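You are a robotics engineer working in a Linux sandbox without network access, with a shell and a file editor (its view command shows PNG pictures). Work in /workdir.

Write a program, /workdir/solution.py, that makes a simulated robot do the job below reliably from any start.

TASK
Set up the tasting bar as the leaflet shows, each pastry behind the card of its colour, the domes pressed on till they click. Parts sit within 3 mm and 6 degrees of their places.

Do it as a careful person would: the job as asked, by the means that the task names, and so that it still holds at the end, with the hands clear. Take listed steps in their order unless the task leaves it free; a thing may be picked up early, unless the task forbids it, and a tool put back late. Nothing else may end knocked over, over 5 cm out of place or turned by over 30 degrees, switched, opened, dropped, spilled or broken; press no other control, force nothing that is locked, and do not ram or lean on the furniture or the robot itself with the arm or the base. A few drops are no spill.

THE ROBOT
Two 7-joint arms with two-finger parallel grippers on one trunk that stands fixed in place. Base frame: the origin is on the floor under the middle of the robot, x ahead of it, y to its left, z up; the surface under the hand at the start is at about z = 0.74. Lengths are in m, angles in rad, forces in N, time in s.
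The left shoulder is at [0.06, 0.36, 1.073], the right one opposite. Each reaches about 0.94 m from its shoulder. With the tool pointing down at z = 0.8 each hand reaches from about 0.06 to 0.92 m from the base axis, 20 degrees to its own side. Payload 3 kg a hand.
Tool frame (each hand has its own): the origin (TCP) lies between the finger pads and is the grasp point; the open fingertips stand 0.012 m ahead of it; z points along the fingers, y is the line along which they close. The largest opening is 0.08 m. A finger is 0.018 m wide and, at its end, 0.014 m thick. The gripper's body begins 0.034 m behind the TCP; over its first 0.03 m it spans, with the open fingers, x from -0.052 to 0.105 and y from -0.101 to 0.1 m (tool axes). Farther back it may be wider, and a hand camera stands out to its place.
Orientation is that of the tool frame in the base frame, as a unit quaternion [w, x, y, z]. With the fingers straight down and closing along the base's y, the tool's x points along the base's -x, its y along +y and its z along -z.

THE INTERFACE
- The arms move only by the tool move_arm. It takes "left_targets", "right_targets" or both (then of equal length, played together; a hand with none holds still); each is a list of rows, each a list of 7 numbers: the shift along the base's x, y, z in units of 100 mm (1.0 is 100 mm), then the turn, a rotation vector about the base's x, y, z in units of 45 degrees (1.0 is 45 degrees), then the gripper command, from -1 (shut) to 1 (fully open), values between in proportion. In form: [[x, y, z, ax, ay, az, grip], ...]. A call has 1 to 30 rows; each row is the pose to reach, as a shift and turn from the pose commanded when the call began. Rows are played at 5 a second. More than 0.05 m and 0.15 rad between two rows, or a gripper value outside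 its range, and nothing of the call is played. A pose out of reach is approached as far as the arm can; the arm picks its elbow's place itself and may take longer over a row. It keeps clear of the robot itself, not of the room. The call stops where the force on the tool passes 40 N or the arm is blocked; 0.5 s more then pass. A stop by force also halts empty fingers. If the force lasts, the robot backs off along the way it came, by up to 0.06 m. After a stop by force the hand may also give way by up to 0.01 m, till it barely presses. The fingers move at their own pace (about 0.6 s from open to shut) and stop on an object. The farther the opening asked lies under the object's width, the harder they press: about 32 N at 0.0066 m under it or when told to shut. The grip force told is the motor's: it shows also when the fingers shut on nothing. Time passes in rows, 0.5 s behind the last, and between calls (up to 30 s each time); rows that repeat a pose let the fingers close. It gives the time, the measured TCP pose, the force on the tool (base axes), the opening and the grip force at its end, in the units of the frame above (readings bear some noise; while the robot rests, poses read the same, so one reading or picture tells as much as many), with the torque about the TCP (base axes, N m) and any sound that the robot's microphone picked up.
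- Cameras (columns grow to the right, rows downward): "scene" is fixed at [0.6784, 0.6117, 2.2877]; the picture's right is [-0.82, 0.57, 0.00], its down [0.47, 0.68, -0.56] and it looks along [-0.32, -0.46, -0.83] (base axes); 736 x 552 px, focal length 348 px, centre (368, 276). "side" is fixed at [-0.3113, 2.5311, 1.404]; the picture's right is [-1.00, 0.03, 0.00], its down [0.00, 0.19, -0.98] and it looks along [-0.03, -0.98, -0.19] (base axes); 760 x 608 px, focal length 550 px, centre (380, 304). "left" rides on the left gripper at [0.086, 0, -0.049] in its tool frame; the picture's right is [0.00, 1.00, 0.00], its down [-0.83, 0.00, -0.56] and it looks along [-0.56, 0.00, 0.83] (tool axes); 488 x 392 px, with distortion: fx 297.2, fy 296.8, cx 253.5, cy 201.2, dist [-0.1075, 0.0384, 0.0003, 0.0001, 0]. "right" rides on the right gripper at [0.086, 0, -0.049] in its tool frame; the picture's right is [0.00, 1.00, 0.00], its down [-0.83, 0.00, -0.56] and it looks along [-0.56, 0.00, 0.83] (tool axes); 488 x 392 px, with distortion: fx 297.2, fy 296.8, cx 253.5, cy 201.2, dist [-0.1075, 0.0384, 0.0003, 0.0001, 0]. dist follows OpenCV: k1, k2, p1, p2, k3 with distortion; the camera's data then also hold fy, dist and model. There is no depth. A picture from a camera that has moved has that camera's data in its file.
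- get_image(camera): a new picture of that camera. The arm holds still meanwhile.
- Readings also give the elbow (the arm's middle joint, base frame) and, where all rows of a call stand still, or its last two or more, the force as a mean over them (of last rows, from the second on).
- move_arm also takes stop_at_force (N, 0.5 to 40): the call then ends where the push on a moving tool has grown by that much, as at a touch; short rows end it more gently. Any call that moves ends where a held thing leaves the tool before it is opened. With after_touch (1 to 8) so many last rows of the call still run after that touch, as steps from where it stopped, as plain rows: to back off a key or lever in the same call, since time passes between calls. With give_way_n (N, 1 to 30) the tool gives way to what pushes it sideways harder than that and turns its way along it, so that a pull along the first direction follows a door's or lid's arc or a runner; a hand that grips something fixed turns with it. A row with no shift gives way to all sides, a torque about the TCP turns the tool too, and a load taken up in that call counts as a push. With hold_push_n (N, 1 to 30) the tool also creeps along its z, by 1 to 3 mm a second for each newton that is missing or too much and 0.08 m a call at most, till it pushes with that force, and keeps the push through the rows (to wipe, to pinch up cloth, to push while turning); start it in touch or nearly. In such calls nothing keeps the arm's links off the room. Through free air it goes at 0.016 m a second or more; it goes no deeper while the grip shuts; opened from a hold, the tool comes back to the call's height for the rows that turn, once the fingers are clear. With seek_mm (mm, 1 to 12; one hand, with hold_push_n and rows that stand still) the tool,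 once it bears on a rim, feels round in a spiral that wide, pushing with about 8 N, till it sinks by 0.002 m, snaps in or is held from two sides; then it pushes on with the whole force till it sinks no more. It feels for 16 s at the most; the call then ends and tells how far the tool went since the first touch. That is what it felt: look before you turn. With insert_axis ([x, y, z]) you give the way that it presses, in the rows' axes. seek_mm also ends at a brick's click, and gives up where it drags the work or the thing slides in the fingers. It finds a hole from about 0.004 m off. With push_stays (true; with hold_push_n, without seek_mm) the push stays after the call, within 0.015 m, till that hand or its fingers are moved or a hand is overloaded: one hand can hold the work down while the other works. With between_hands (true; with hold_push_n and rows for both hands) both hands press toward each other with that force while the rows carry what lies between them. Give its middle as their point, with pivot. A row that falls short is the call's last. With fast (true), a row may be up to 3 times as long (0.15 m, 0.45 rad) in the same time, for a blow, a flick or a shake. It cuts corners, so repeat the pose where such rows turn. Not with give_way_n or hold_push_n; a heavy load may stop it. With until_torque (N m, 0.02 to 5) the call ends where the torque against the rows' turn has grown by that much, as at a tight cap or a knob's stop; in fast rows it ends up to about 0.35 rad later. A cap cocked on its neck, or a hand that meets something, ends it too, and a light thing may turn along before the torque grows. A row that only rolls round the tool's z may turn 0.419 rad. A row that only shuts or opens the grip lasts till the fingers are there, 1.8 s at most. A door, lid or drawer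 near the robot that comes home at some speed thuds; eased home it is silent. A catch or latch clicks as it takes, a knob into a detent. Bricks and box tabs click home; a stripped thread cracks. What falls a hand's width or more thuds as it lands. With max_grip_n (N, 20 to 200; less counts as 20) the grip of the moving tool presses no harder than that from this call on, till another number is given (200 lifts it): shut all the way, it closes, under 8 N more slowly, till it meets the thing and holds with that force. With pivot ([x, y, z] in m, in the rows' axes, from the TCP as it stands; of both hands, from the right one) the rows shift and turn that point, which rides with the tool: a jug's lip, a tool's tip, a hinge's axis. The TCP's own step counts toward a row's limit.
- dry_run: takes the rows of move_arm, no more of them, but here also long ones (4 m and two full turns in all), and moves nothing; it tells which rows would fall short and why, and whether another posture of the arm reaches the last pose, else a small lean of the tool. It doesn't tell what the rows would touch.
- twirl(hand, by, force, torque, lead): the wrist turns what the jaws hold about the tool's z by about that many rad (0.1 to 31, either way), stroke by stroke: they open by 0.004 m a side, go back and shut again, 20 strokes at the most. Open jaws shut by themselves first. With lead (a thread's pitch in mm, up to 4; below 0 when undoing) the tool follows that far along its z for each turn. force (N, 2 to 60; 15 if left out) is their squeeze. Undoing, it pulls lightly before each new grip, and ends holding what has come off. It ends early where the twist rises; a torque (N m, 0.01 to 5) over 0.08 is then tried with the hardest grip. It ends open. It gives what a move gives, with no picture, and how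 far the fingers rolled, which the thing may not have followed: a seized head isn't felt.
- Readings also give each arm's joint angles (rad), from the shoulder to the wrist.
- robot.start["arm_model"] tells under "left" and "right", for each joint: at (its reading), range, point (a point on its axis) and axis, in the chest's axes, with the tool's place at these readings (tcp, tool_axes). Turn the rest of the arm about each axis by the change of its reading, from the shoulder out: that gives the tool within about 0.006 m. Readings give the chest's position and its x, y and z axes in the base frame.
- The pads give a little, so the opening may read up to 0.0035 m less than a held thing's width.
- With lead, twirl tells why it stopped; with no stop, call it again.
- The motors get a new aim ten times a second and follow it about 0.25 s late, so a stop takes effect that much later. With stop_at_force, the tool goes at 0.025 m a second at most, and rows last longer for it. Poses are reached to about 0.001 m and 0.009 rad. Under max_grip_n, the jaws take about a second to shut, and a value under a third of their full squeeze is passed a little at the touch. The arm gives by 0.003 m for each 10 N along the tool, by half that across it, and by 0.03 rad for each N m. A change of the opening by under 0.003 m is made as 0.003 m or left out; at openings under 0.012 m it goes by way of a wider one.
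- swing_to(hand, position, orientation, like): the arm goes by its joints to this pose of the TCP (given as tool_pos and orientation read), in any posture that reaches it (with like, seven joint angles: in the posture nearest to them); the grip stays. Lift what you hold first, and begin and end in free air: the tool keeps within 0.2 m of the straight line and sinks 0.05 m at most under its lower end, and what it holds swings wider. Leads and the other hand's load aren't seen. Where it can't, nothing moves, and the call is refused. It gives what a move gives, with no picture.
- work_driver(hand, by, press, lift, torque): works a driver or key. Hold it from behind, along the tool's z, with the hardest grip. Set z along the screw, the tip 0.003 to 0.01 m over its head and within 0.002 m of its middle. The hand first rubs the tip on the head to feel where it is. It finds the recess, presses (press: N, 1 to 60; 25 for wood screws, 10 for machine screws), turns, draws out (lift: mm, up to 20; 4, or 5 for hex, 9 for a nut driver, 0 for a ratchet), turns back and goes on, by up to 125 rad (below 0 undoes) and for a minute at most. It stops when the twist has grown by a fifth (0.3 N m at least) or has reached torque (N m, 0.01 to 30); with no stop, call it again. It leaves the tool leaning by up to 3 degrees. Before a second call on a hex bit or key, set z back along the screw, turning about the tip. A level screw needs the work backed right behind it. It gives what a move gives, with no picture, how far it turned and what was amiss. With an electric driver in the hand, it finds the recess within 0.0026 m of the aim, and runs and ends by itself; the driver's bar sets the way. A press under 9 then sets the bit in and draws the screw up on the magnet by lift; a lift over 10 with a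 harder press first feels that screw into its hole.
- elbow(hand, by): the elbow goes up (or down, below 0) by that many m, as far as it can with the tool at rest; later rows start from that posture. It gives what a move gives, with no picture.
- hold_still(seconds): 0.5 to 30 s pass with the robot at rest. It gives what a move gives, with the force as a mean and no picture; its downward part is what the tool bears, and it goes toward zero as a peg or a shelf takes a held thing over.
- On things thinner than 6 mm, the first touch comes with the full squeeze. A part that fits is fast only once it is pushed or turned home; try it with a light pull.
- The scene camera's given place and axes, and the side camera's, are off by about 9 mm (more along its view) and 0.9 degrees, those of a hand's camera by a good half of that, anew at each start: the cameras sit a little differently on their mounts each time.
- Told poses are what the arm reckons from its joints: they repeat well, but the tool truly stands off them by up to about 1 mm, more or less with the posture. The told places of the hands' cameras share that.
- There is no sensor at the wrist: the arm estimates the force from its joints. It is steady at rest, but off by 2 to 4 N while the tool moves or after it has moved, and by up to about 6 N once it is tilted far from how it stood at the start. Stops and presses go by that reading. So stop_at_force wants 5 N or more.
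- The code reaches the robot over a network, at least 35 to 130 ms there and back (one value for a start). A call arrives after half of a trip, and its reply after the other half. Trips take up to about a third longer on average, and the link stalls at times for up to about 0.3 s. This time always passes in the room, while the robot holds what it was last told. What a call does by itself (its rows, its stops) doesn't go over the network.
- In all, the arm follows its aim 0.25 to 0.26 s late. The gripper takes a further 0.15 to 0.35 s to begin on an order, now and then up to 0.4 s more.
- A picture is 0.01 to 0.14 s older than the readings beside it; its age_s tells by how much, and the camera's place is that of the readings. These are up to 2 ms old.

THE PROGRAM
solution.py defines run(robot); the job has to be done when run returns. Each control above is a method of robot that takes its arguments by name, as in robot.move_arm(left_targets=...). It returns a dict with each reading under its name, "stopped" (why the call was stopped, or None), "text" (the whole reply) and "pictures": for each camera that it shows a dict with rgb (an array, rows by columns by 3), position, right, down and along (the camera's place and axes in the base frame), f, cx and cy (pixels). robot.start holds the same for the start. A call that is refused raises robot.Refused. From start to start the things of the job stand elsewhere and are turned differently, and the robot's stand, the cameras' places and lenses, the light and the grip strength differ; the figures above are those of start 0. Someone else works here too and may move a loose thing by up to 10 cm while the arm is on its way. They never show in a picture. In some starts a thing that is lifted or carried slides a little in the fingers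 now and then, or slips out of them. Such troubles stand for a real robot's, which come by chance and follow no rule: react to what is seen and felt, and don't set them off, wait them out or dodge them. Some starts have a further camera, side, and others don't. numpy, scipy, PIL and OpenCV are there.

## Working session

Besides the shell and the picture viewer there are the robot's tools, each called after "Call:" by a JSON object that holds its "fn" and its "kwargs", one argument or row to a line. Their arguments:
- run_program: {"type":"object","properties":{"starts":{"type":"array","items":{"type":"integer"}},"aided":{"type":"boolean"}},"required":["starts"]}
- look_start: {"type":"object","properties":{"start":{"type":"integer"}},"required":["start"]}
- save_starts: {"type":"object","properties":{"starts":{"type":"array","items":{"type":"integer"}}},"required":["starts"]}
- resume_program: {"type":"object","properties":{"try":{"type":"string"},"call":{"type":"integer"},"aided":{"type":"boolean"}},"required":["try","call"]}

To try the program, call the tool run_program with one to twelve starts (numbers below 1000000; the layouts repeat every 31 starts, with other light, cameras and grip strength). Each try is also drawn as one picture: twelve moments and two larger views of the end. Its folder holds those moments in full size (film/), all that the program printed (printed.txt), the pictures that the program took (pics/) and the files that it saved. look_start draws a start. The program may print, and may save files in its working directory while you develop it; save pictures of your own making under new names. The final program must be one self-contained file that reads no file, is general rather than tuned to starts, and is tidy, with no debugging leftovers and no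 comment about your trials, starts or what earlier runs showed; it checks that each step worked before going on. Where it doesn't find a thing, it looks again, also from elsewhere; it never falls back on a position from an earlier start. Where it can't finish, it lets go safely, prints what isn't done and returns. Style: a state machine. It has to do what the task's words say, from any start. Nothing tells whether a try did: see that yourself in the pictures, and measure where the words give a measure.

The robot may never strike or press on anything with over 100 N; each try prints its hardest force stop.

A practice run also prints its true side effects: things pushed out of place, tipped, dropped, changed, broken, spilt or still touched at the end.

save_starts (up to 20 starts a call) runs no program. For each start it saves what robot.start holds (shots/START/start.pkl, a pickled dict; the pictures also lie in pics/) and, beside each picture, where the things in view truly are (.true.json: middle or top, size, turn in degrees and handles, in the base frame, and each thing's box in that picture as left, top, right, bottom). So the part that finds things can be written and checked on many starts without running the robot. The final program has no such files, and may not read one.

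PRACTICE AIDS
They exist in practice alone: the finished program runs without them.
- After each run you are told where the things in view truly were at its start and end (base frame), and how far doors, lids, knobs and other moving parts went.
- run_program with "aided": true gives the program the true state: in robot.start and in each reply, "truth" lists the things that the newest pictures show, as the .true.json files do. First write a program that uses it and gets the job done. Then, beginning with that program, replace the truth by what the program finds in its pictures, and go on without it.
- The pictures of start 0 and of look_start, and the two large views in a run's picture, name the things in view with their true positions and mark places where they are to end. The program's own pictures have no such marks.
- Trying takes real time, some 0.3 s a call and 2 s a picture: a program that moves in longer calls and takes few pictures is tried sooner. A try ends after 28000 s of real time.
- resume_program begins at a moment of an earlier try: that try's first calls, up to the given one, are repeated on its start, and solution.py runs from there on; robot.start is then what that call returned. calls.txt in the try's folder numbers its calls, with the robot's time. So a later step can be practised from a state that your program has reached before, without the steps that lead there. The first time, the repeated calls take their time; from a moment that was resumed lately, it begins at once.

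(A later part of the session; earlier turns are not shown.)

```bash
cd /workdir && wc -l dev/src/* && cat dev/build.sh && cat tmp/sub.py
```

```text
  100 dev/src/00_head.py
   33 dev/src/02_parts.py
  159 dev/src/05_arm.py
  124 dev/src/10_view.py
  163 dev/src/15_edges.py
  112 dev/src/20_board.py
   43 dev/src/22_leaflet.py
  252 dev/src/25_looks.py
  219 dev/src/30_scene.py
  112 dev/src/35_reach.py
  112 dev/src/40_plan.py
  381 dev/src/50_job.py
 1810 total
#!/bin/bash
# build.sh [experiment.py] : src + experiment + logger ; build.sh final : src only
cd /workdir
if [ "$1" = final ]; then cat dev/src/*.py > solution.py; else cat dev/src/*.py $1 dev/logger.py > solution.py; fi
python3 -m py_compile solution.py
def sub(f,a,b,n=1):
    import glob
    p=glob.glob('/workdir/dev/src/'+f+'*')[0]; s=open(p).read(); assert s.count(a)>=1,(f,a); assert n==0 or s.count(a)==n,(f,a,s.count(a)); open(p,'w').write(s.replace(a,b))
```

```bash
cd /workdir && cat dev/src/00_head* dev/src/02_parts* dev/src/05_arm*
```

```text
"""Sets up the tasting bar: cups, pastries, domes, cards, toothpick pot, rods and sign, in the leaflet's order.

The hand cameras are calibrated on the finger pads and the board. Parts are spotted by colour and measured by
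fitting their outlines; a planner picks the hand, the grip and a clear path; a state machine does and checks each step.
"""
import copy
import itertools
import math
from collections import Counter, namedtuple
from enum import Enum, auto

import cv2
import numpy as np
from scipy.optimize import least_squares
from scipy.spatial.transform import Rotation

DEG = math.pi / 180
UP = np.array([0.0, 0.0, 1.0])
TOOL_DOWN = np.diag([-1.0, 1.0, -1.0])


# ---------------------------------------------------------------- geometry (metres, radians)

def unit(v):
    v = np.asarray(v, float)
    return v / np.maximum(np.linalg.norm(v, axis=-1, keepdims=True), 1e-12)


def wrap(angle, period=2 * math.pi):
    return (angle + period / 2) % period - period / 2


def turn(rotation_vector):
    return cv2.Rodrigues(np.array(rotation_vector, float))[0]


def corners(x, y, z):
    return np.array(list(itertools.product(x, y, z)), float)


class Frame:
    """A place and three axes. Calling it takes points from its own axes to those it is given in."""

    def __init__(self, origin, axes=np.eye(3)):
        self.origin, self.axes = np.array(origin, float), axes

    def __call__(self, points):
        return np.asarray(points, float) @ self.axes.T + self.origin

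    def __matmul__(self, other):
        return Frame(self(other.origin), self.axes @ other.axes)

    def local(self, points):
        return (np.asarray(points, float) - self.origin) @ self.axes

    def inverse(self):
        return Frame(-self.origin @ self.axes, self.axes.T)

    def moved(self, change):
        """This frame after a shift and a turn (six numbers) in its own axes."""
        return self @ Frame(change[:3], turn(change[3:]))

    @property
    def yaw(self):
        return math.atan2(self.axes[1, 0], self.axes[0, 0])

    @property
    def tilt(self):
        return math.acos(np.clip(self.axes[2, 2], -1, 1))


def upright(place, yaw=0.0):
    return Frame(place, turn(yaw * UP))


def apart(a, b):
    """The distance of two places as seen from above."""
    return math.hypot(a[0] - b[0], a[1] - b[1])


def pose_at(point, yaw, pitch=0.0, roll=0.0):
    """A tool pose. Yaw counts whole turns; pitch leans the tool about its closing axis, camera side up."""
    return np.array([point[0], point[1], point[2], yaw, pitch, roll], float)


def tool_axes(poses):
    return Rotation.from_euler('ZYX', np.asarray(poses)[..., 3:]).as_matrix() @ TOOL_DOWN


def tool_frame(pose):
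    return Frame(pose[:3], tool_axes(pose))


def tool_pose(frame, near_yaw):
    yaw, pitch, roll = Rotation.from_matrix(frame.axes @ TOOL_DOWN).as_euler('ZYX')
    return pose_at(frame.origin, near_yaw + wrap(yaw - near_yaw), pitch, roll)


def raised(poses, by):
    return poses + np.array([0, 0, by, 0, 0, 0])


# ---------------------------------------------------------------- the table and the board

TABLE_Z = 0.74
WORK_X, WORK_Y = (0.22, 1.02), (-0.74, 0.78)

# The board's x runs from left to right as its front shows it, its y from the front to the back.
BOARD_HALF, BOARD_TOP = (0.2, 0.0725), 0.03
WELL_X, WELL_Y = (-0.145, -0.067, 0.011, 0.089), -0.0005
SLOT_Y = -0.0525
POT_WELL_X = 0.165
HOLE_X, HOLE_Y = (-0.1, 0.1), 0.0545
FLAVOURS = ('green', 'yellow', 'purple', 'brown')       # from left to right, as the leaflet shows them


class Solid:
    """An upright box with rounded corners in its frame; without half widths it is a cylinder."""

    def __init__(self, frame, half, radius, low, high):
        self.frame, self.half, self.radius, self.low, self.high = frame, half, radius, low, high
        angle = np.arange(12) * math.pi / 6
        ring = radius * np.c_[np.cos(angle), np.sin(angle), 0 * angle]
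        box = corners({-half[0], half[0]}, {-half[1], half[1]}, (low, high))
        self.hull = frame((box[:, None] + ring).reshape(-1, 3))
        self.bounds = self.hull.min(axis=0), self.hull.max(axis=0)

    def distance(self, points):
        p = self.frame.local(points)
        x, y = np.abs(p[..., 0]) - self.half[0], np.abs(p[..., 1]) - self.half[1]
        side = np.hypot(np.maximum(x, 0), np.maximum(y, 0)) + np.minimum(np.maximum(x, y), 0) - self.radius
        end = np.maximum(self.low - p[..., 2], p[..., 2] - self.high)
        return np.hypot(np.maximum(side, 0), np.maximum(end, 0)) + np.minimum(np.maximum(side, end), 0)


# ---------------------------------------------------------------- the arms

ROWS_A_SECOND, MOST_ROWS = 5, 30
FULL_OPENING = 0.08
PLAIN_POSTURE = [-0.32, -0.4, 0.0, 2.3, 0.0, 1.45, -0.32]


class Link:
    """The connection to the robot; keeps the newest readings and the sounds heard."""

    def __init__(self, robot):
        self.robot, self.readings, self.sounds = robot, robot.start, []

    def call(self, control, **arguments):
        reply = getattr(self.robot, control)(**arguments)
        if 'left_tool_pos' in reply:
            self.readings = reply
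        if reply.get('heard'):
            self.sounds.append(str(reply['heard']))
        return reply


class Arm:
    """One arm with its gripper and its hand camera."""

    def __init__(self, link, name):
        self.link, self.name = link, name
        self.side = 1.0 if name == 'left' else -1.0
        start = link.robot.start
        model = start['arm_model'][name]
        self.shoulder = np.array(start['chest position']) + model['point'][0]
        self.yaw_range = model['range'][6]
        self.yaw, self.asked_opening, self.camera = 0.0, FULL_OPENING, None
        self.park = pose_at((0.42, 0.48 * self.side, 1.12), 0.0, 15 * DEG)

    def read(self, what):
        return np.array(self.link.readings[f'{self.name}_{what}'], float)

    @property
    def tool(self):
        return Frame(self.read('tool_pos'), Rotation.from_quat(np.roll(self.read('orientation'), -1)).as_matrix())

    @property
    def pose(self):
        return tool_pose(self.tool, self.yaw)

    @property
    def opening(self):
        return float(self.read('grip_width'))

    @property
    def push(self):
        """The upward force on the tool."""
        return float(self.read('ft_force')[2])

    @property
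    def squeeze(self):
        return float(self.read('grasp_force'))

    @property
    def twist(self):
        """The roll of the upper arm, which creeps away from zero as the hand goes round the table."""
        return abs(self.read('joint angles')[2])

    def swing_home(self):
        """Goes by the joints to the parking pose, in the arm's plain posture."""
        x, y, z, w = Rotation.from_matrix(tool_axes(self.park)).as_quat()
        try:
            self.link.call('swing_to', hand=self.name, position=self.park[:3].tolist(), orientation=[w, x, y, z], like=PLAIN_POSTURE)
            self.yaw = self.park[3]
        except self.link.robot.Refused as refusal:
            print('The arm could not be parked:', refusal)

    def rows(self, shifts, turns, openings=None):
        openings = np.full(len(shifts), self.asked_opening) if openings is None else np.array(openings)
        grips = np.clip(2 * openings / FULL_OPENING - 1, -1, 1)
        return {f'{self.name}_targets': np.c_[shifts * 10, turns / (45 * DEG), grips].tolist()}

    def rows_to(self, poses):
        tool = self.tool
        turns = Rotation.from_matrix(tool_axes(poses) @ tool.axes.T).as_rotvec()
        past_half_turn = np.abs(turns[:, 2] - (poses[:, 3] - self.pose[3])) > math.pi
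        turns[past_half_turn] -= 2 * math.pi * unit(turns[past_half_turn])
        return self.rows(poses[:, :3] - tool.origin, turns)

    def play(self, poses, **options):
        """Plays these poses, one a row. Returns whether the arm got through them all."""
        calls = max(len(poses) / MOST_ROWS, np.ptp(np.array(poses)[:, 3]) / (130 * DEG))
        for part in np.array_split(np.array(poses), math.ceil(calls)):
            reply = self.link.call('move_arm', **self.rows_to(part), **options)
            self.yaw = min(part[:, 3], key=lambda yaw: abs(wrap(yaw - self.pose[3])))
            if reply['stopped'] or 'out of reach' in reply['text']:
                return False
        return True

    def move(self, *waypoints, speed=0.18):
        """Goes through the waypoints in straight lines and comes to rest. Returns whether it got there."""
        poses = spaced([self.pose, *waypoints], speed / ROWS_A_SECOND, 0.125)
        return self.play(poses + [poses[-1]])

    def rise(self, by, speed=0.1):
        return self.move(raised(self.pose, by), speed=speed)

    def lower(self, goal, force, step=0.004):
        """Goes down the goal's upright line until it is there or touches something; returns the height left.

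        The force is estimated and may jump in free air, so a touch counts when it repeats at the same height.
        """
        last_stop = math.inf
        while True:
            height = self.pose[2] - goal[2]
            heights = np.linspace(height, 0, max(1, math.ceil(height / step)) + 1)[1:]
            arrived = self.play([raised(goal, z) for z in heights], stop_at_force=force)
            height = self.pose[2] - goal[2]
            if arrived or height < 0.0012 or height > last_stop - 0.001:
                return height
            last_stop = height

    def nudge(self, shift, **options):
        """Shifts the commanded pose, also while the tool presses on something."""
        shifts = np.outer([0.5, 1, 1], shift)
        return self.link.call('move_arm', **self.rows(shifts, 0 * shifts), **options)

    def set_opening(self, opening, **options):
        self.asked_opening = opening
        self.nudge(np.zeros(3), **options)

    def cradle(self, openings, sink):
        """Takes the fingers through these openings, one a row, while the tool sinks a little."""
        shifts = np.outer(np.minimum(np.arange(1, len(openings) + 1) / 2, 1), -sink * UP)
        self.asked_opening = openings[-1]
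        self.link.call('move_arm', **self.rows(shifts, 0 * shifts, openings))

    def can_follow(self, waypoints):
        """Asks the robot whether the arm can go through these waypoints from where it is."""
        poses = [a + (b - a) * t for a, b in itertools.pairwise([self.pose, *waypoints])
                 for t in np.linspace(0, 1, math.ceil(abs(b[3] - a[3]) / (45 * DEG) + 1e-9) + 1)[1:]]
        try:
            return 'fall short' not in self.link.call('dry_run', **self.rows_to(np.array(poses)))['text']
        except self.link.robot.Refused:
            return False

    def look(self):
        picture = self.link.call('get_image', camera=self.name)['pictures'][self.name]
        self.camera = self.camera or Camera(picture, self.tool)
        return View(picture, self.camera, self.opening)


def spaced(waypoints, shift_step, turn_step):
    """Poses along the waypoints, at most one step apart, with a soft start and stop on each leg."""
    poses = []
    for a, b in itertools.pairwise(waypoints):
        steps = max(np.linalg.norm(b[:3] - a[:3]) / shift_step, np.linalg.norm(b[3:] - a[3:]) / turn_step)
        weights = np.ones(1) if steps < 0.5 else np.r_[0.5, np.ones(math.ceil(steps - 1 + 1e-9)), 0.5]
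        if steps > 0.01 or not poses:
            poses += [a + (b - a) * t for t in np.cumsum(weights) / weights.sum()]
    return poses
```

```bash
cd /workdir && cat dev/src/10_view* dev/src/15_edges* dev/src/20_board* dev/src/22_leaflet*
```

```text
# ---------------------------------------------------------------- pictures

class Camera:
    """What is known about a hand camera: its told seat in the tool, the correction to it, its colour cast."""

    def __init__(self, picture, tool):
        self.seat = tool.inverse() @ told_frame(picture)
        self.correction = np.zeros(6)
        self.table_tint = None


def told_frame(picture):
    u, _, vt = np.linalg.svd(np.array([picture['right'], picture['down'], picture['along']], float).T)
    return Frame(picture['position'], u @ vt)


class View:
    """One picture of a hand camera, with its colours scaled so that the table top is (1, 1, 1)."""

    def __init__(self, picture, camera, opening):
        self.camera, self.opening = camera, opening
        self.told = told_frame(picture)
        self.tool = self.told @ camera.seat.inverse()
        self.focal = np.array([picture['f'], picture.get('fy', picture['f'])])
        self.centre = np.array([picture['cx'], picture['cy']])
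        self.dist = np.array(picture.get('dist', np.zeros(5)), float)
        self.clear = np.ones(picture['rgb'].shape[:2], np.uint8)
        self.update()
        rgb = cv2.GaussianBlur(picture['rgb'].astype(np.float32), (0, 0), 0.6) + 4.0
        self.colour = rgb / self.table_colour(rgb)
        log = np.log(cv2.GaussianBlur(self.colour, (0, 0), 0.7))
        self.light, self.red, self.yellow = log.mean(axis=2), log[..., 0] - log[..., 1], log[..., 1] - log[..., 2]

    def correct(self, correction):
        self.frame = self.told.moved(correction)
        self.place = self.frame.origin

    def update(self):
        """Applies the camera's correction and leaves out the fingers."""
        self.correct(self.camera.correction)
        self.clear[:] = 1
        for side in (1, -1):
            for piece in finger_pieces(side, self.opening):
                self.hide(self.tool(piece))

    def table_colour(self, rgb):
        x, y = np.meshgrid(np.arange(*WORK_X, 0.005), np.arange(*WORK_Y, 0.005))
        pixels = self.project(np.stack([x, y, 0 * x + TABLE_Z], -1))
        seen = np.log(sample(rgb, np.vstack([pixels[self.sees(pixels)], self.centre])))
        tints = -np.diff(seen, axis=1)
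        tint = np.median(tints, axis=0) if self.camera.table_tint is None else self.camera.table_tint
        level = np.median(seen[:, 1])
        for radius in ((0.15, 0.08, 0.05) if self.camera.table_tint is None else (0.04,)):
            near = np.linalg.norm(tints - tint, axis=1) < radius
            if near.sum() > 0.1 * len(near):
                tint, level = np.median(tints[near], axis=0), np.median(seen[near, 1])
        if self.camera.table_tint is None:
            self.camera.table_tint = tint
        return np.exp(level + np.array([tint[0], 0, -tint[1]])).astype(np.float32)

    def hide(self, points, margin=3):
        """Leaves out what lies behind the convex body with these corner points."""
        hull = cv2.convexHull(np.clip(self.project(points), -2000, 2000).round().astype(np.int32))
        cv2.fillConvexPoly(self.clear, hull, 0)
        cv2.polylines(self.clear, [hull], True, 0, 2 * margin + 1)

    def without(self, solids):
        """A copy that also leaves out these solids."""
        view = copy.copy(self)
        view.clear = self.clear.copy()
        for solid in solids:
            points = solid.hull[self.frame.local(solid.hull)[:, 2] > 0.005]
            if len(points) > 2:
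                view.hide(points, 1)
        return view

    def project(self, points):
        """Pixels of points; those behind the camera or far off its axis land outside the picture."""
        q = self.frame.local(points)
        depth = np.maximum(q[..., 2], 1e-4)
        x, y = np.clip(q[..., 0] / depth, -9, 9), np.clip(q[..., 1] / depth, -9, 9)
        r2 = np.minimum(x * x + y * y, 2.5)
        k1, k2, p1, p2, k3 = self.dist
        gain = 1 + r2 * (k1 + r2 * (k2 + r2 * k3))
        xy = np.stack([x * gain + 2 * p1 * x * y + p2 * (r2 + 2 * x * x),
                       y * gain + p1 * (r2 + 2 * y * y) + 2 * p2 * x * y], -1)
        return xy * self.focal + self.centre

    def rays(self, pixels):
        k = np.array([[self.focal[0], 0, self.centre[0]], [0, self.focal[1], self.centre[1]], [0, 0, 1]])
        n = cv2.undistortPointsIter(np.asarray(pixels, float).reshape(-1, 1, 2), k, self.dist, None, None,
                                    (cv2.TERM_CRITERIA_COUNT, 15, 0)).reshape(-1, 2)
        return unit(np.c_[n, np.ones(len(n))] @ self.frame.axes.T)

    def on_level(self, pixels, z):
        d = self.rays(pixels)
        return self.place + d * ((z - self.place[2]) / np.minimum(d[:, 2], -1e-3))[:, None]

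    def inside(self, pixels, margin=2.0):
        rows, columns = self.clear.shape
        return np.all((pixels > margin) & (pixels < np.array([columns, rows]) - 1 - margin), axis=-1)

    def sees(self, pixels, margin=2.0):
        """Which pixels lie in the picture and clear of the fingers and of what they hold."""
        return self.inside(pixels, margin) & (sample(self.clear, pixels) > 0)


def sample(image, pixels):
    """The image's values at any array of pixels."""
    flat = np.asarray(pixels, np.float32).reshape(-1, 2)
    padded = np.pad(flat, ((0, 256 - len(flat) % 256), (0, 0))).reshape(-1, 256, 2)
    out = cv2.remap(image, padded, None, cv2.INTER_LINEAR, borderMode=cv2.BORDER_REPLICATE)
    return out.reshape((-1,) + image.shape[2:])[:len(flat)].reshape(pixels.shape[:-1] + image.shape[2:])


def finger_pieces(side, opening):
    """A finger as two convex pieces, in the tool frame."""
    inner = opening / 2
    tip = corners((-0.009, 0.0095), (inner, inner + 0.0145), (-0.007, 0.0095))
    shank = np.vstack([corners((-0.009, 0.0105), (inner + 0.007, inner + 0.016), (-0.007,)),
                       corners((-0.011, 0.011), (inner + 0.010, inner + 0.028), (-0.030,))])
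    return [piece * [1, side, 1] for piece in (tip, shank)]


# ---------------------------------------------------------------- fitting outlines to pictures
# An outline is an array with a row per edge point: place, outward normal, tangent, and the mix of
# (red, green, blue) that rises outward across the edge.

LIGHTER = np.array([1, 1, 1]) / 3


def edge_line(a, b, normal, count, mix):
    a, b = np.array(a, float), np.array(b, float)
    places = a + (b - a) * np.linspace(0, 1, count)[:, None]
    return np.hstack([places, np.tile(np.r_[normal, unit(b - a), mix], (count, 1))])


def edge_ring(centre, radius, count, mix):
    angle = np.arange(count) * 2 * math.pi / count
    out = np.c_[np.cos(angle), np.sin(angle), 0 * angle]
    return np.hstack([np.array(centre) + radius * out, out, np.cross(UP, out), np.tile(mix, (count, 1))])


def revolved(profile, count=32):
    """The corner points of a round body, from (radius, height) pairs."""
    return np.vstack([edge_ring((0, 0, z), radius, count, LIGHTER)[:, :3] for radius, z in profile])


def silhouette(points, eye, count, mix):
    """The outline of the convex body with these corner points, as seen from the eye."""
    look = unit(points.mean(axis=0) - eye)
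    right = unit(np.cross(look, (0.3, 0.1, 1.0)))
    flat = (points - eye) @ np.c_[right, np.cross(look, right)] / ((points - eye) @ look)[:, None]
    order = cv2.convexHull((flat * 1000).astype(np.float32), returnPoints=False).ravel()
    order = np.r_[order, order[0]]
    run = np.r_[0, np.cumsum(np.linalg.norm(np.diff(flat[order], axis=0), axis=1))]
    at = np.interp((np.arange(count) + 0.5) / count * run[-1], run, np.arange(len(run)))
    a, b = points[order[at.astype(int)]], points[order[at.astype(int) + 1]]
    places = a + (b - a) * (at % 1)[:, None]
    normals = unit(np.cross(b - a, places - eye))
    normals *= np.sign(np.sum(normals * (places - points.mean(axis=0)), axis=1))[:, None]
    return np.hstack([places, normals, unit(np.cross(places - eye, normals)), np.tile(mix, (count, 1))])


def facing(outline, eye):
    """How far each edge's normal points toward the eye, from -1 to 1."""
    return np.sum(unit(eye - outline[:, :3]) * outline[:, 3:6], axis=1)


class Match:
    """The edges of a picture that lie within `reach` pixels of an outline."""

    def __init__(self, view, outline, frame, reach, colour=None):
        pixels = view.project(frame(outline[:, :3]))
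        along = unit(view.project(frame(outline[:, :3] + outline[:, 6:9] * 1e-4)) - pixels)
        across = np.c_[-along[:, 1], along[:, 0]]
        outward = view.project(frame(outline[:, :3] + outline[:, 3:6] * 1e-4)) - pixels
        across *= np.where(np.sum(outward * across, axis=1) < 0, -1, 1)[:, None]
        offsets = np.arange(-reach - 1, reach + 1.01, 0.5)
        scan = pixels[:, None] + offsets[:, None] * across[:, None]
        image = view.colour if colour is None else colour
        profile = sum(sample(image, scan + k * along[:, None]) for k in (-1, 0, 1)) / 3
        level = np.sum(profile * outline[:, None, 9:], axis=2) / (0.15 + profile.mean(axis=(1, 2)))[:, None]
        slope = level[:, 2:] - level[:, :-2]
        peak, row = 1 + np.argmax(slope[:, 1:-1], axis=1), np.arange(len(outline))
        before, top, after = slope[row, peak - 1], slope[row, peak], slope[row, peak + 1]
        fine = np.clip(0.5 * (before - after) / np.minimum(before - 2 * top + after, -1e-9), -1, 1)
        found = pixels + (offsets[peak + 1] + 0.5 * fine)[:, None] * across
        visible = view.sees if colour is None else view.inside
        seen = visible(pixels) & visible(found)
        good = seen & (top > 0.03) & (top >= before) & (top >= after)
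        self.view, self.seen = view, int(seen.sum())
        self.points, self.found, self.across = outline[good, :3], found[good], across[good]

    def misses(self, frame):
        return np.sum((self.view.project(frame(self.points)) - self.found) * self.across, axis=1)


def solve(misses, start, slack, reach):
    """Robust least squares over the unknowns that have some slack; the slack also ties them to zero."""
    free, scale = np.flatnonzero(slack), max(0.6, reach / 4)

    def filled(x):
        full = np.zeros(len(slack))
        full[free] = x * slack[free]
        return full

    def residuals(x):
        e = misses(filled(x))
        return np.r_[np.sign(e) * scale * np.sqrt(np.log1p((e / scale) ** 2)), x]

    return filled(least_squares(residuals, start[free] / slack[free], ftol=1e-4, x_scale=1.0, max_nfev=25).x)


Fit = namedtuple('Fit', 'frame share count')


def fit_body(views, shape, frame, slack, reaches=(8, 4, 2), about=None, start=np.zeros(6)):
    """Fits a body's outline to the views; the slack is given in the axes `about` (by default its own).

    Returns its frame, the share of its visible outline that fits, and the count of these edge points.
    """
    about = about or frame
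    held, change, slack = about.inverse() @ frame, np.array(start, float), np.array(slack, float)
    for reach in reaches:
        frame = about.moved(change) @ held
        matches = [Match(view, shape(frame.local(view.place)), frame, reach) for view in views]

        def misses(trial):
            trial_frame = about.moved(trial) @ held
            return np.concatenate([match.misses(trial_frame) for match in matches])

        change = solve(misses, change, slack, reach)
    count = int(np.sum(np.abs(misses(change)) < 1.2))
    return Fit(about.moved(change) @ held, count / max(1, sum(match.seen for match in matches)), count)


# ---------------------------------------------------------------- spotting things by their colour
# A patch is a rounded rectangle at some height that a colour test fills, with a rim round it that it leaves empty.

Patch = namedtuple('Patch', 'test height half radius rim')


def level_map(views, test, grid, z):
    """On the level z: 1 where the views pass the test, -1 where they fail it, 0 where none sees the place."""
    points = np.dstack([*grid, np.full(grid[0].shape, z)])
    total, weights = np.zeros(grid[0].shape), np.zeros(grid[0].shape)
    for view in views:
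        distance2 = np.sum((points - view.place) ** 2, axis=2)
        near = distance2 < 0.7 ** 2
        pixels = view.project(points[near])
        weight = view.sees(pixels) / distance2[near] ** 2
        total[near] += weight * (2 * sample(test(view).astype(np.float32), pixels) - 1)
        weights[near] += weight
    return (total / np.maximum(weights, 1e-9)).astype(np.float32)


def spot(views, patches, level, window, step, yaw_step, least, most):
    """Scores and coarse frames of up to `most` bodies that stand on the level, best first; window is (centre, half width)."""
    spans = [WORK_X, WORK_Y] if window is None else [(c - window[1], c + window[1]) for c in window[0][:2]]
    grid = np.meshgrid(*[np.arange(*span, step) for span in spans], indexing='ij')
    maps = [level_map(views, patch.test, grid, level + patch.height) for patch in patches]
    yaws = np.arange(0, math.pi, yaw_step) if yaw_step else [0.0]
    best, best_yaw = np.full(grid[0].shape, -1.0), np.zeros(grid[0].shape)
    for yaw in yaws:
        scores = []
        for patch, evidence in zip(patches, maps):
            n = int((math.hypot(*patch.half) + patch.radius + patch.rim) / step) + 1
            gx, gy = np.meshgrid(*[np.arange(-n, n + 1) * step] * 2, indexing='ij')
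            c, s = math.cos(yaw), math.sin(yaw)
            beyond = np.hypot(np.maximum(np.abs(c * gx + s * gy) - patch.half[0], 0),
                              np.maximum(np.abs(c * gy - s * gx) - patch.half[1], 0)) - patch.radius
            core, rim = beyond <= 0, (beyond > 0) & (beyond < patch.rim)
            kernel = (core / core.sum() - rim / rim.sum()) / 2
            scores.append(cv2.filter2D(evidence, -1, kernel, borderType=cv2.BORDER_CONSTANT))
        score = (np.min(scores, axis=0) * 3 + np.mean(scores, axis=0)) / 4
        best_yaw[score > best] = yaw
        best = np.maximum(best, score)
    found = []
    spacing = max(0.03, max(patch.half[0] for patch in patches))
    while len(found) < most and best.max() > least:
        at = np.unravel_index(np.argmax(best), best.shape)
        found.append((best[at], upright((grid[0][at], grid[1][at], level), best_yaw[at])))
        best[np.hypot(grid[0] - grid[0][at], grid[1] - grid[1][at]) < spacing] = -1
    return found


# ---------------------------------------------------------------- the board and the cameras' calibration

OFF_BOARD = np.array([-1.0, 0.0, 1.0])
PAD_FRONT, PAD_THICK, PAD_TIP, PAD_ROOT = 0.009, 0.009, 0.0088, -0.0062


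def board_rim(eye):
    """The top edges of the board that stand against the table."""
    (x, y), z = BOARD_HALF, BOARD_TOP
    rim = np.vstack([edge_line((-x + 0.005, s * y, z), (x - 0.005, s * y, z), (0, s, 0), 50, OFF_BOARD) for s in (1, -1)]
                    + [edge_line((s * x, -y + 0.005, z), (s * x, y - 0.005, z), (s, 0, 0), 30, OFF_BOARD) for s in (1, -1)])
    return rim[facing(rim, eye) < -0.01]


def board_band(eye):
    """The edges of the patterned band on the board's front."""
    x, y, low, high = 0.1957, -BOARD_HALF[1], 0.0078, 0.0241
    band = np.vstack([edge_line((-x, y, z), (x, y, z), (0, 0, s), 50, -OFF_BOARD) for s, z in ((1, high), (-1, low))]
                     + [edge_line((s * x, y, low + 0.002), (s * x, y, high - 0.002), (s, 0, 0), 6, -OFF_BOARD) for s in (1, -1)])
    return band[unit(eye - band[:, :3])[:, 1] < -0.25]


def board_outline(eye):
    z = BOARD_TOP - 0.0008
    cuts = [edge_ring((POT_WELL_X, WELL_Y, z), 0.0178, 24, LIGHTER)]
    cuts += [edge_ring((x, HOLE_Y, z), 0.005, 12, LIGHTER) for x in HOLE_X]
    for x in WELL_X:
        cuts.append(edge_ring((x, WELL_Y, z), 0.027, 24, LIGHTER))
        for s in (1, -1):
            y = SLOT_Y + s * 0.002
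            cuts.append(edge_line((x - 0.022, y, z), (x + 0.022, y, z), (0, s, 0), 8, LIGHTER))
            cuts.append(edge_line((x + s * 0.0255, SLOT_Y - 0.0005, z), (x + s * 0.0255, SLOT_Y + 0.0005, z),
                                  (s, 0, 0), 3, LIGHTER))
    cuts = np.vstack(cuts)
    return np.vstack([board_rim(eye), board_band(eye), cuts[np.abs(facing(cuts, eye)) < unit(eye - cuts[:, :3])[:, 2]]])


def pad_outline(opening):
    """The edges of the two black finger pads, in the tool frame."""
    lines = []
    for s in (1, -1):
        inner, outer = s * opening / 2, s * (opening / 2 + PAD_THICK)
        lines += [
            edge_line((PAD_FRONT, outer, PAD_ROOT + 0.002), (PAD_FRONT, outer, PAD_TIP - 0.002), (0, s, 0), 12, LIGHTER),
            edge_line((PAD_FRONT, inner + s * 0.001, PAD_TIP), (PAD_FRONT, outer - s * 0.002, PAD_TIP), (0, 0, 1), 10, LIGHTER),
            edge_line((-PAD_FRONT, inner + s * 0.001, PAD_ROOT), (-PAD_FRONT, inner + s * 0.005, PAD_ROOT), (0, 0, -1), 8, LIGHTER),
            edge_line((-PAD_FRONT, inner, PAD_ROOT + 0.001), (-PAD_FRONT, inner, PAD_ROOT + 0.004), (0, -s, 0), 6, LIGHTER)]
    return np.vstack(lines)


def find_pads(views):
    """The shift of the camera that puts the pads where a coarse search finds them in the views' mean."""
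    view = views[0]
    light = cv2.GaussianBlur(np.log(np.mean([v.colour.mean(axis=2) for v in views], axis=0)), (0, 0), 1.5)
    outline = pad_outline(view.opening)
    step = np.arange(-0.018, 0.0181, 0.0015)
    shifts = corners(step, step, 1.5 * step)
    view.correct(np.zeros(6))
    sides = [view.tool(outline[:, :3] + s * 0.0018 * outline[:, 3:6]) for s in (1, -1)]
    outer, inner = [sample(light, view.project(p - (shifts @ view.told.axes.T)[:, None])) for p in sides]
    return shifts[np.argmax(np.clip(outer - inner, -0.5, 0.8).mean(axis=1))]


def is_board(view):
    return (view.red > 0.16) & (view.yellow > 0.03) & (view.red + view.yellow > 0.3)


def spot_board(views):
    """A coarse frame of the board, its front told from its back by the dark slots; None if it isn't seen."""
    found = spot(views, [Patch(is_board, BOARD_TOP, BOARD_HALF, 0, 0.02)], TABLE_Z, None, 0.004, 2 * DEG, 0.3, 1)
    if not found:
        return None
    board = fit_body(views, board_rim, found[0][1], (0.02, 0.02, 0, 0, 0, 0.1), (10, 5)).frame
    slots = corners(np.add.outer(WELL_X, np.linspace(-0.02, 0.02, 9)).ravel(), [SLOT_Y], [BOARD_TOP])
    across = np.linspace(-0.008, 0.008, 17)[:, None, None] * np.array([0, 1, 0])

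    def slot_depth(trial):
        depth = 0.0
        for view in views:
            pixels = view.project(trial(slots + across))
            light = sample(view.light, pixels)
            depth += np.sum((np.median(light, axis=0) - light.min(axis=0))[view.sees(pixels).all(axis=0)])
        return depth

    return max((upright(board.origin, board.yaw + half_turn) for half_turn in (0, math.pi)), key=slot_depth)


def calibrate(views, coarse):
    """Corrects one camera's seat from its finger pads and the board. Returns the fit of the board."""
    camera, first = views[0].camera, views[0]
    mean = np.mean([view.colour for view in views], axis=0)
    unknowns = np.r_[camera.correction, np.zeros(6)]
    slack = np.array([0.02, 0.02, 0.02, 0.03, 0.03, 0.03, 0.05, 0.05, 0.02, 0, 0, 0.1])
    for reach in (10, 5, 3, 2):
        board, shape = coarse.moved(unknowns[6:]), board_rim if reach > 3 else board_outline
        pads = Match(first, pad_outline(first.opening), first.tool, max(3, reach * 0.6), mean)
        matches = [Match(view, shape(board.local(view.place)), board, reach) for view in views]

        def misses(trial):
            for view in views:
                view.correct(trial[:6])
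            trial_board = coarse.moved(trial[6:])
            return np.concatenate([match.misses(trial_board) for match in matches] + [pads.misses(first.tool)] * 3)

        unknowns = solve(misses, unknowns, slack, reach)
        count = int(np.sum(np.abs(misses(unknowns)) < 1.0))
        camera.correction = unknowns[:6]
        for view in views:
            view.update()
    return Fit(coarse.moved(unknowns[6:]), count / (sum(match.seen for match in matches) + 3 * pads.seen), count)


# ---------------------------------------------------------------- the leaflet on its stand

LEAFLET_HALF, LEAFLET_LENGTH, LEAFLET_LEAN = 0.21, 0.303, 30 * DEG
OFF_WHITE = np.array([0.3, -0.3, -1.0])


def is_paper(view):
    return (view.red < -0.035) & (view.red > -0.17) & (view.yellow < -0.02) & (view.yellow > -0.2) & (view.light > -0.25)


def on_leaflet(across, up):
    """Points of the sheet in its own frame: x to the right as it is read, y to the back."""
    return corners(across, up, [0]) @ turn((math.pi / 2 - LEAFLET_LEAN, 0, 0)).T + 0.004 * UP


def leaflet_outline(eye):
    a, b, c, d = on_leaflet((-LEAFLET_HALF, LEAFLET_HALF), (0, 0.2))
    return np.vstack([edge_line(a, c, unit(a - b), 60, OFF_WHITE), edge_line(a, b, (-1, 0, 0), 30, OFF_WHITE),
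                      edge_line(c, d, (1, 0, 0), 30, OFF_WHITE)])


def find_leaflet(views):
    """The frame of the middle of the leaflet's lower edge, or None if no leaflet faces the robot."""
    across, up = np.linspace(-0.2, 0.2, 9), np.linspace(0.006, 0.12, 4)
    inner = on_leaflet(across, up)
    outer = np.vstack([on_leaflet(across, [-0.012]), on_leaflet((-0.222, 0.222), up)])
    xs, ys = np.arange(0.7, 1.2, 0.008), np.arange(-0.8, 0.8, 0.008)
    grid = np.meshgrid(xs, ys, indexing='ij')
    maps = {z: level_map(views, is_paper, grid, TABLE_Z + z) for z in np.unique(np.r_[inner[:, 2], outer[:, 2]])}

    def evidence(points, yaw):
        return np.mean([np.roll(maps[z], (-round(x / 0.008), -round(y / 0.008)), (0, 1))
                        for (x, y), z in zip((points @ turn(yaw * UP).T)[:, :2], points[:, 2])], axis=0)

    yaws = np.arange(-114, -65, 3) * DEG
    scores = np.array([evidence(inner, yaw) - evidence(outer, yaw) for yaw in yaws])
    k, i, j = np.unravel_index(np.argmax(scores), scores.shape)
    if scores[k, i, j] < 0.5:
        return None
    coarse = upright((xs[i], ys[j], TABLE_Z), yaws[k])
    return fit_body(views, leaflet_outline, coarse, (0.02, 0.02, 0, 0, 0, 0.1), (12, 6, 3)).frame
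```

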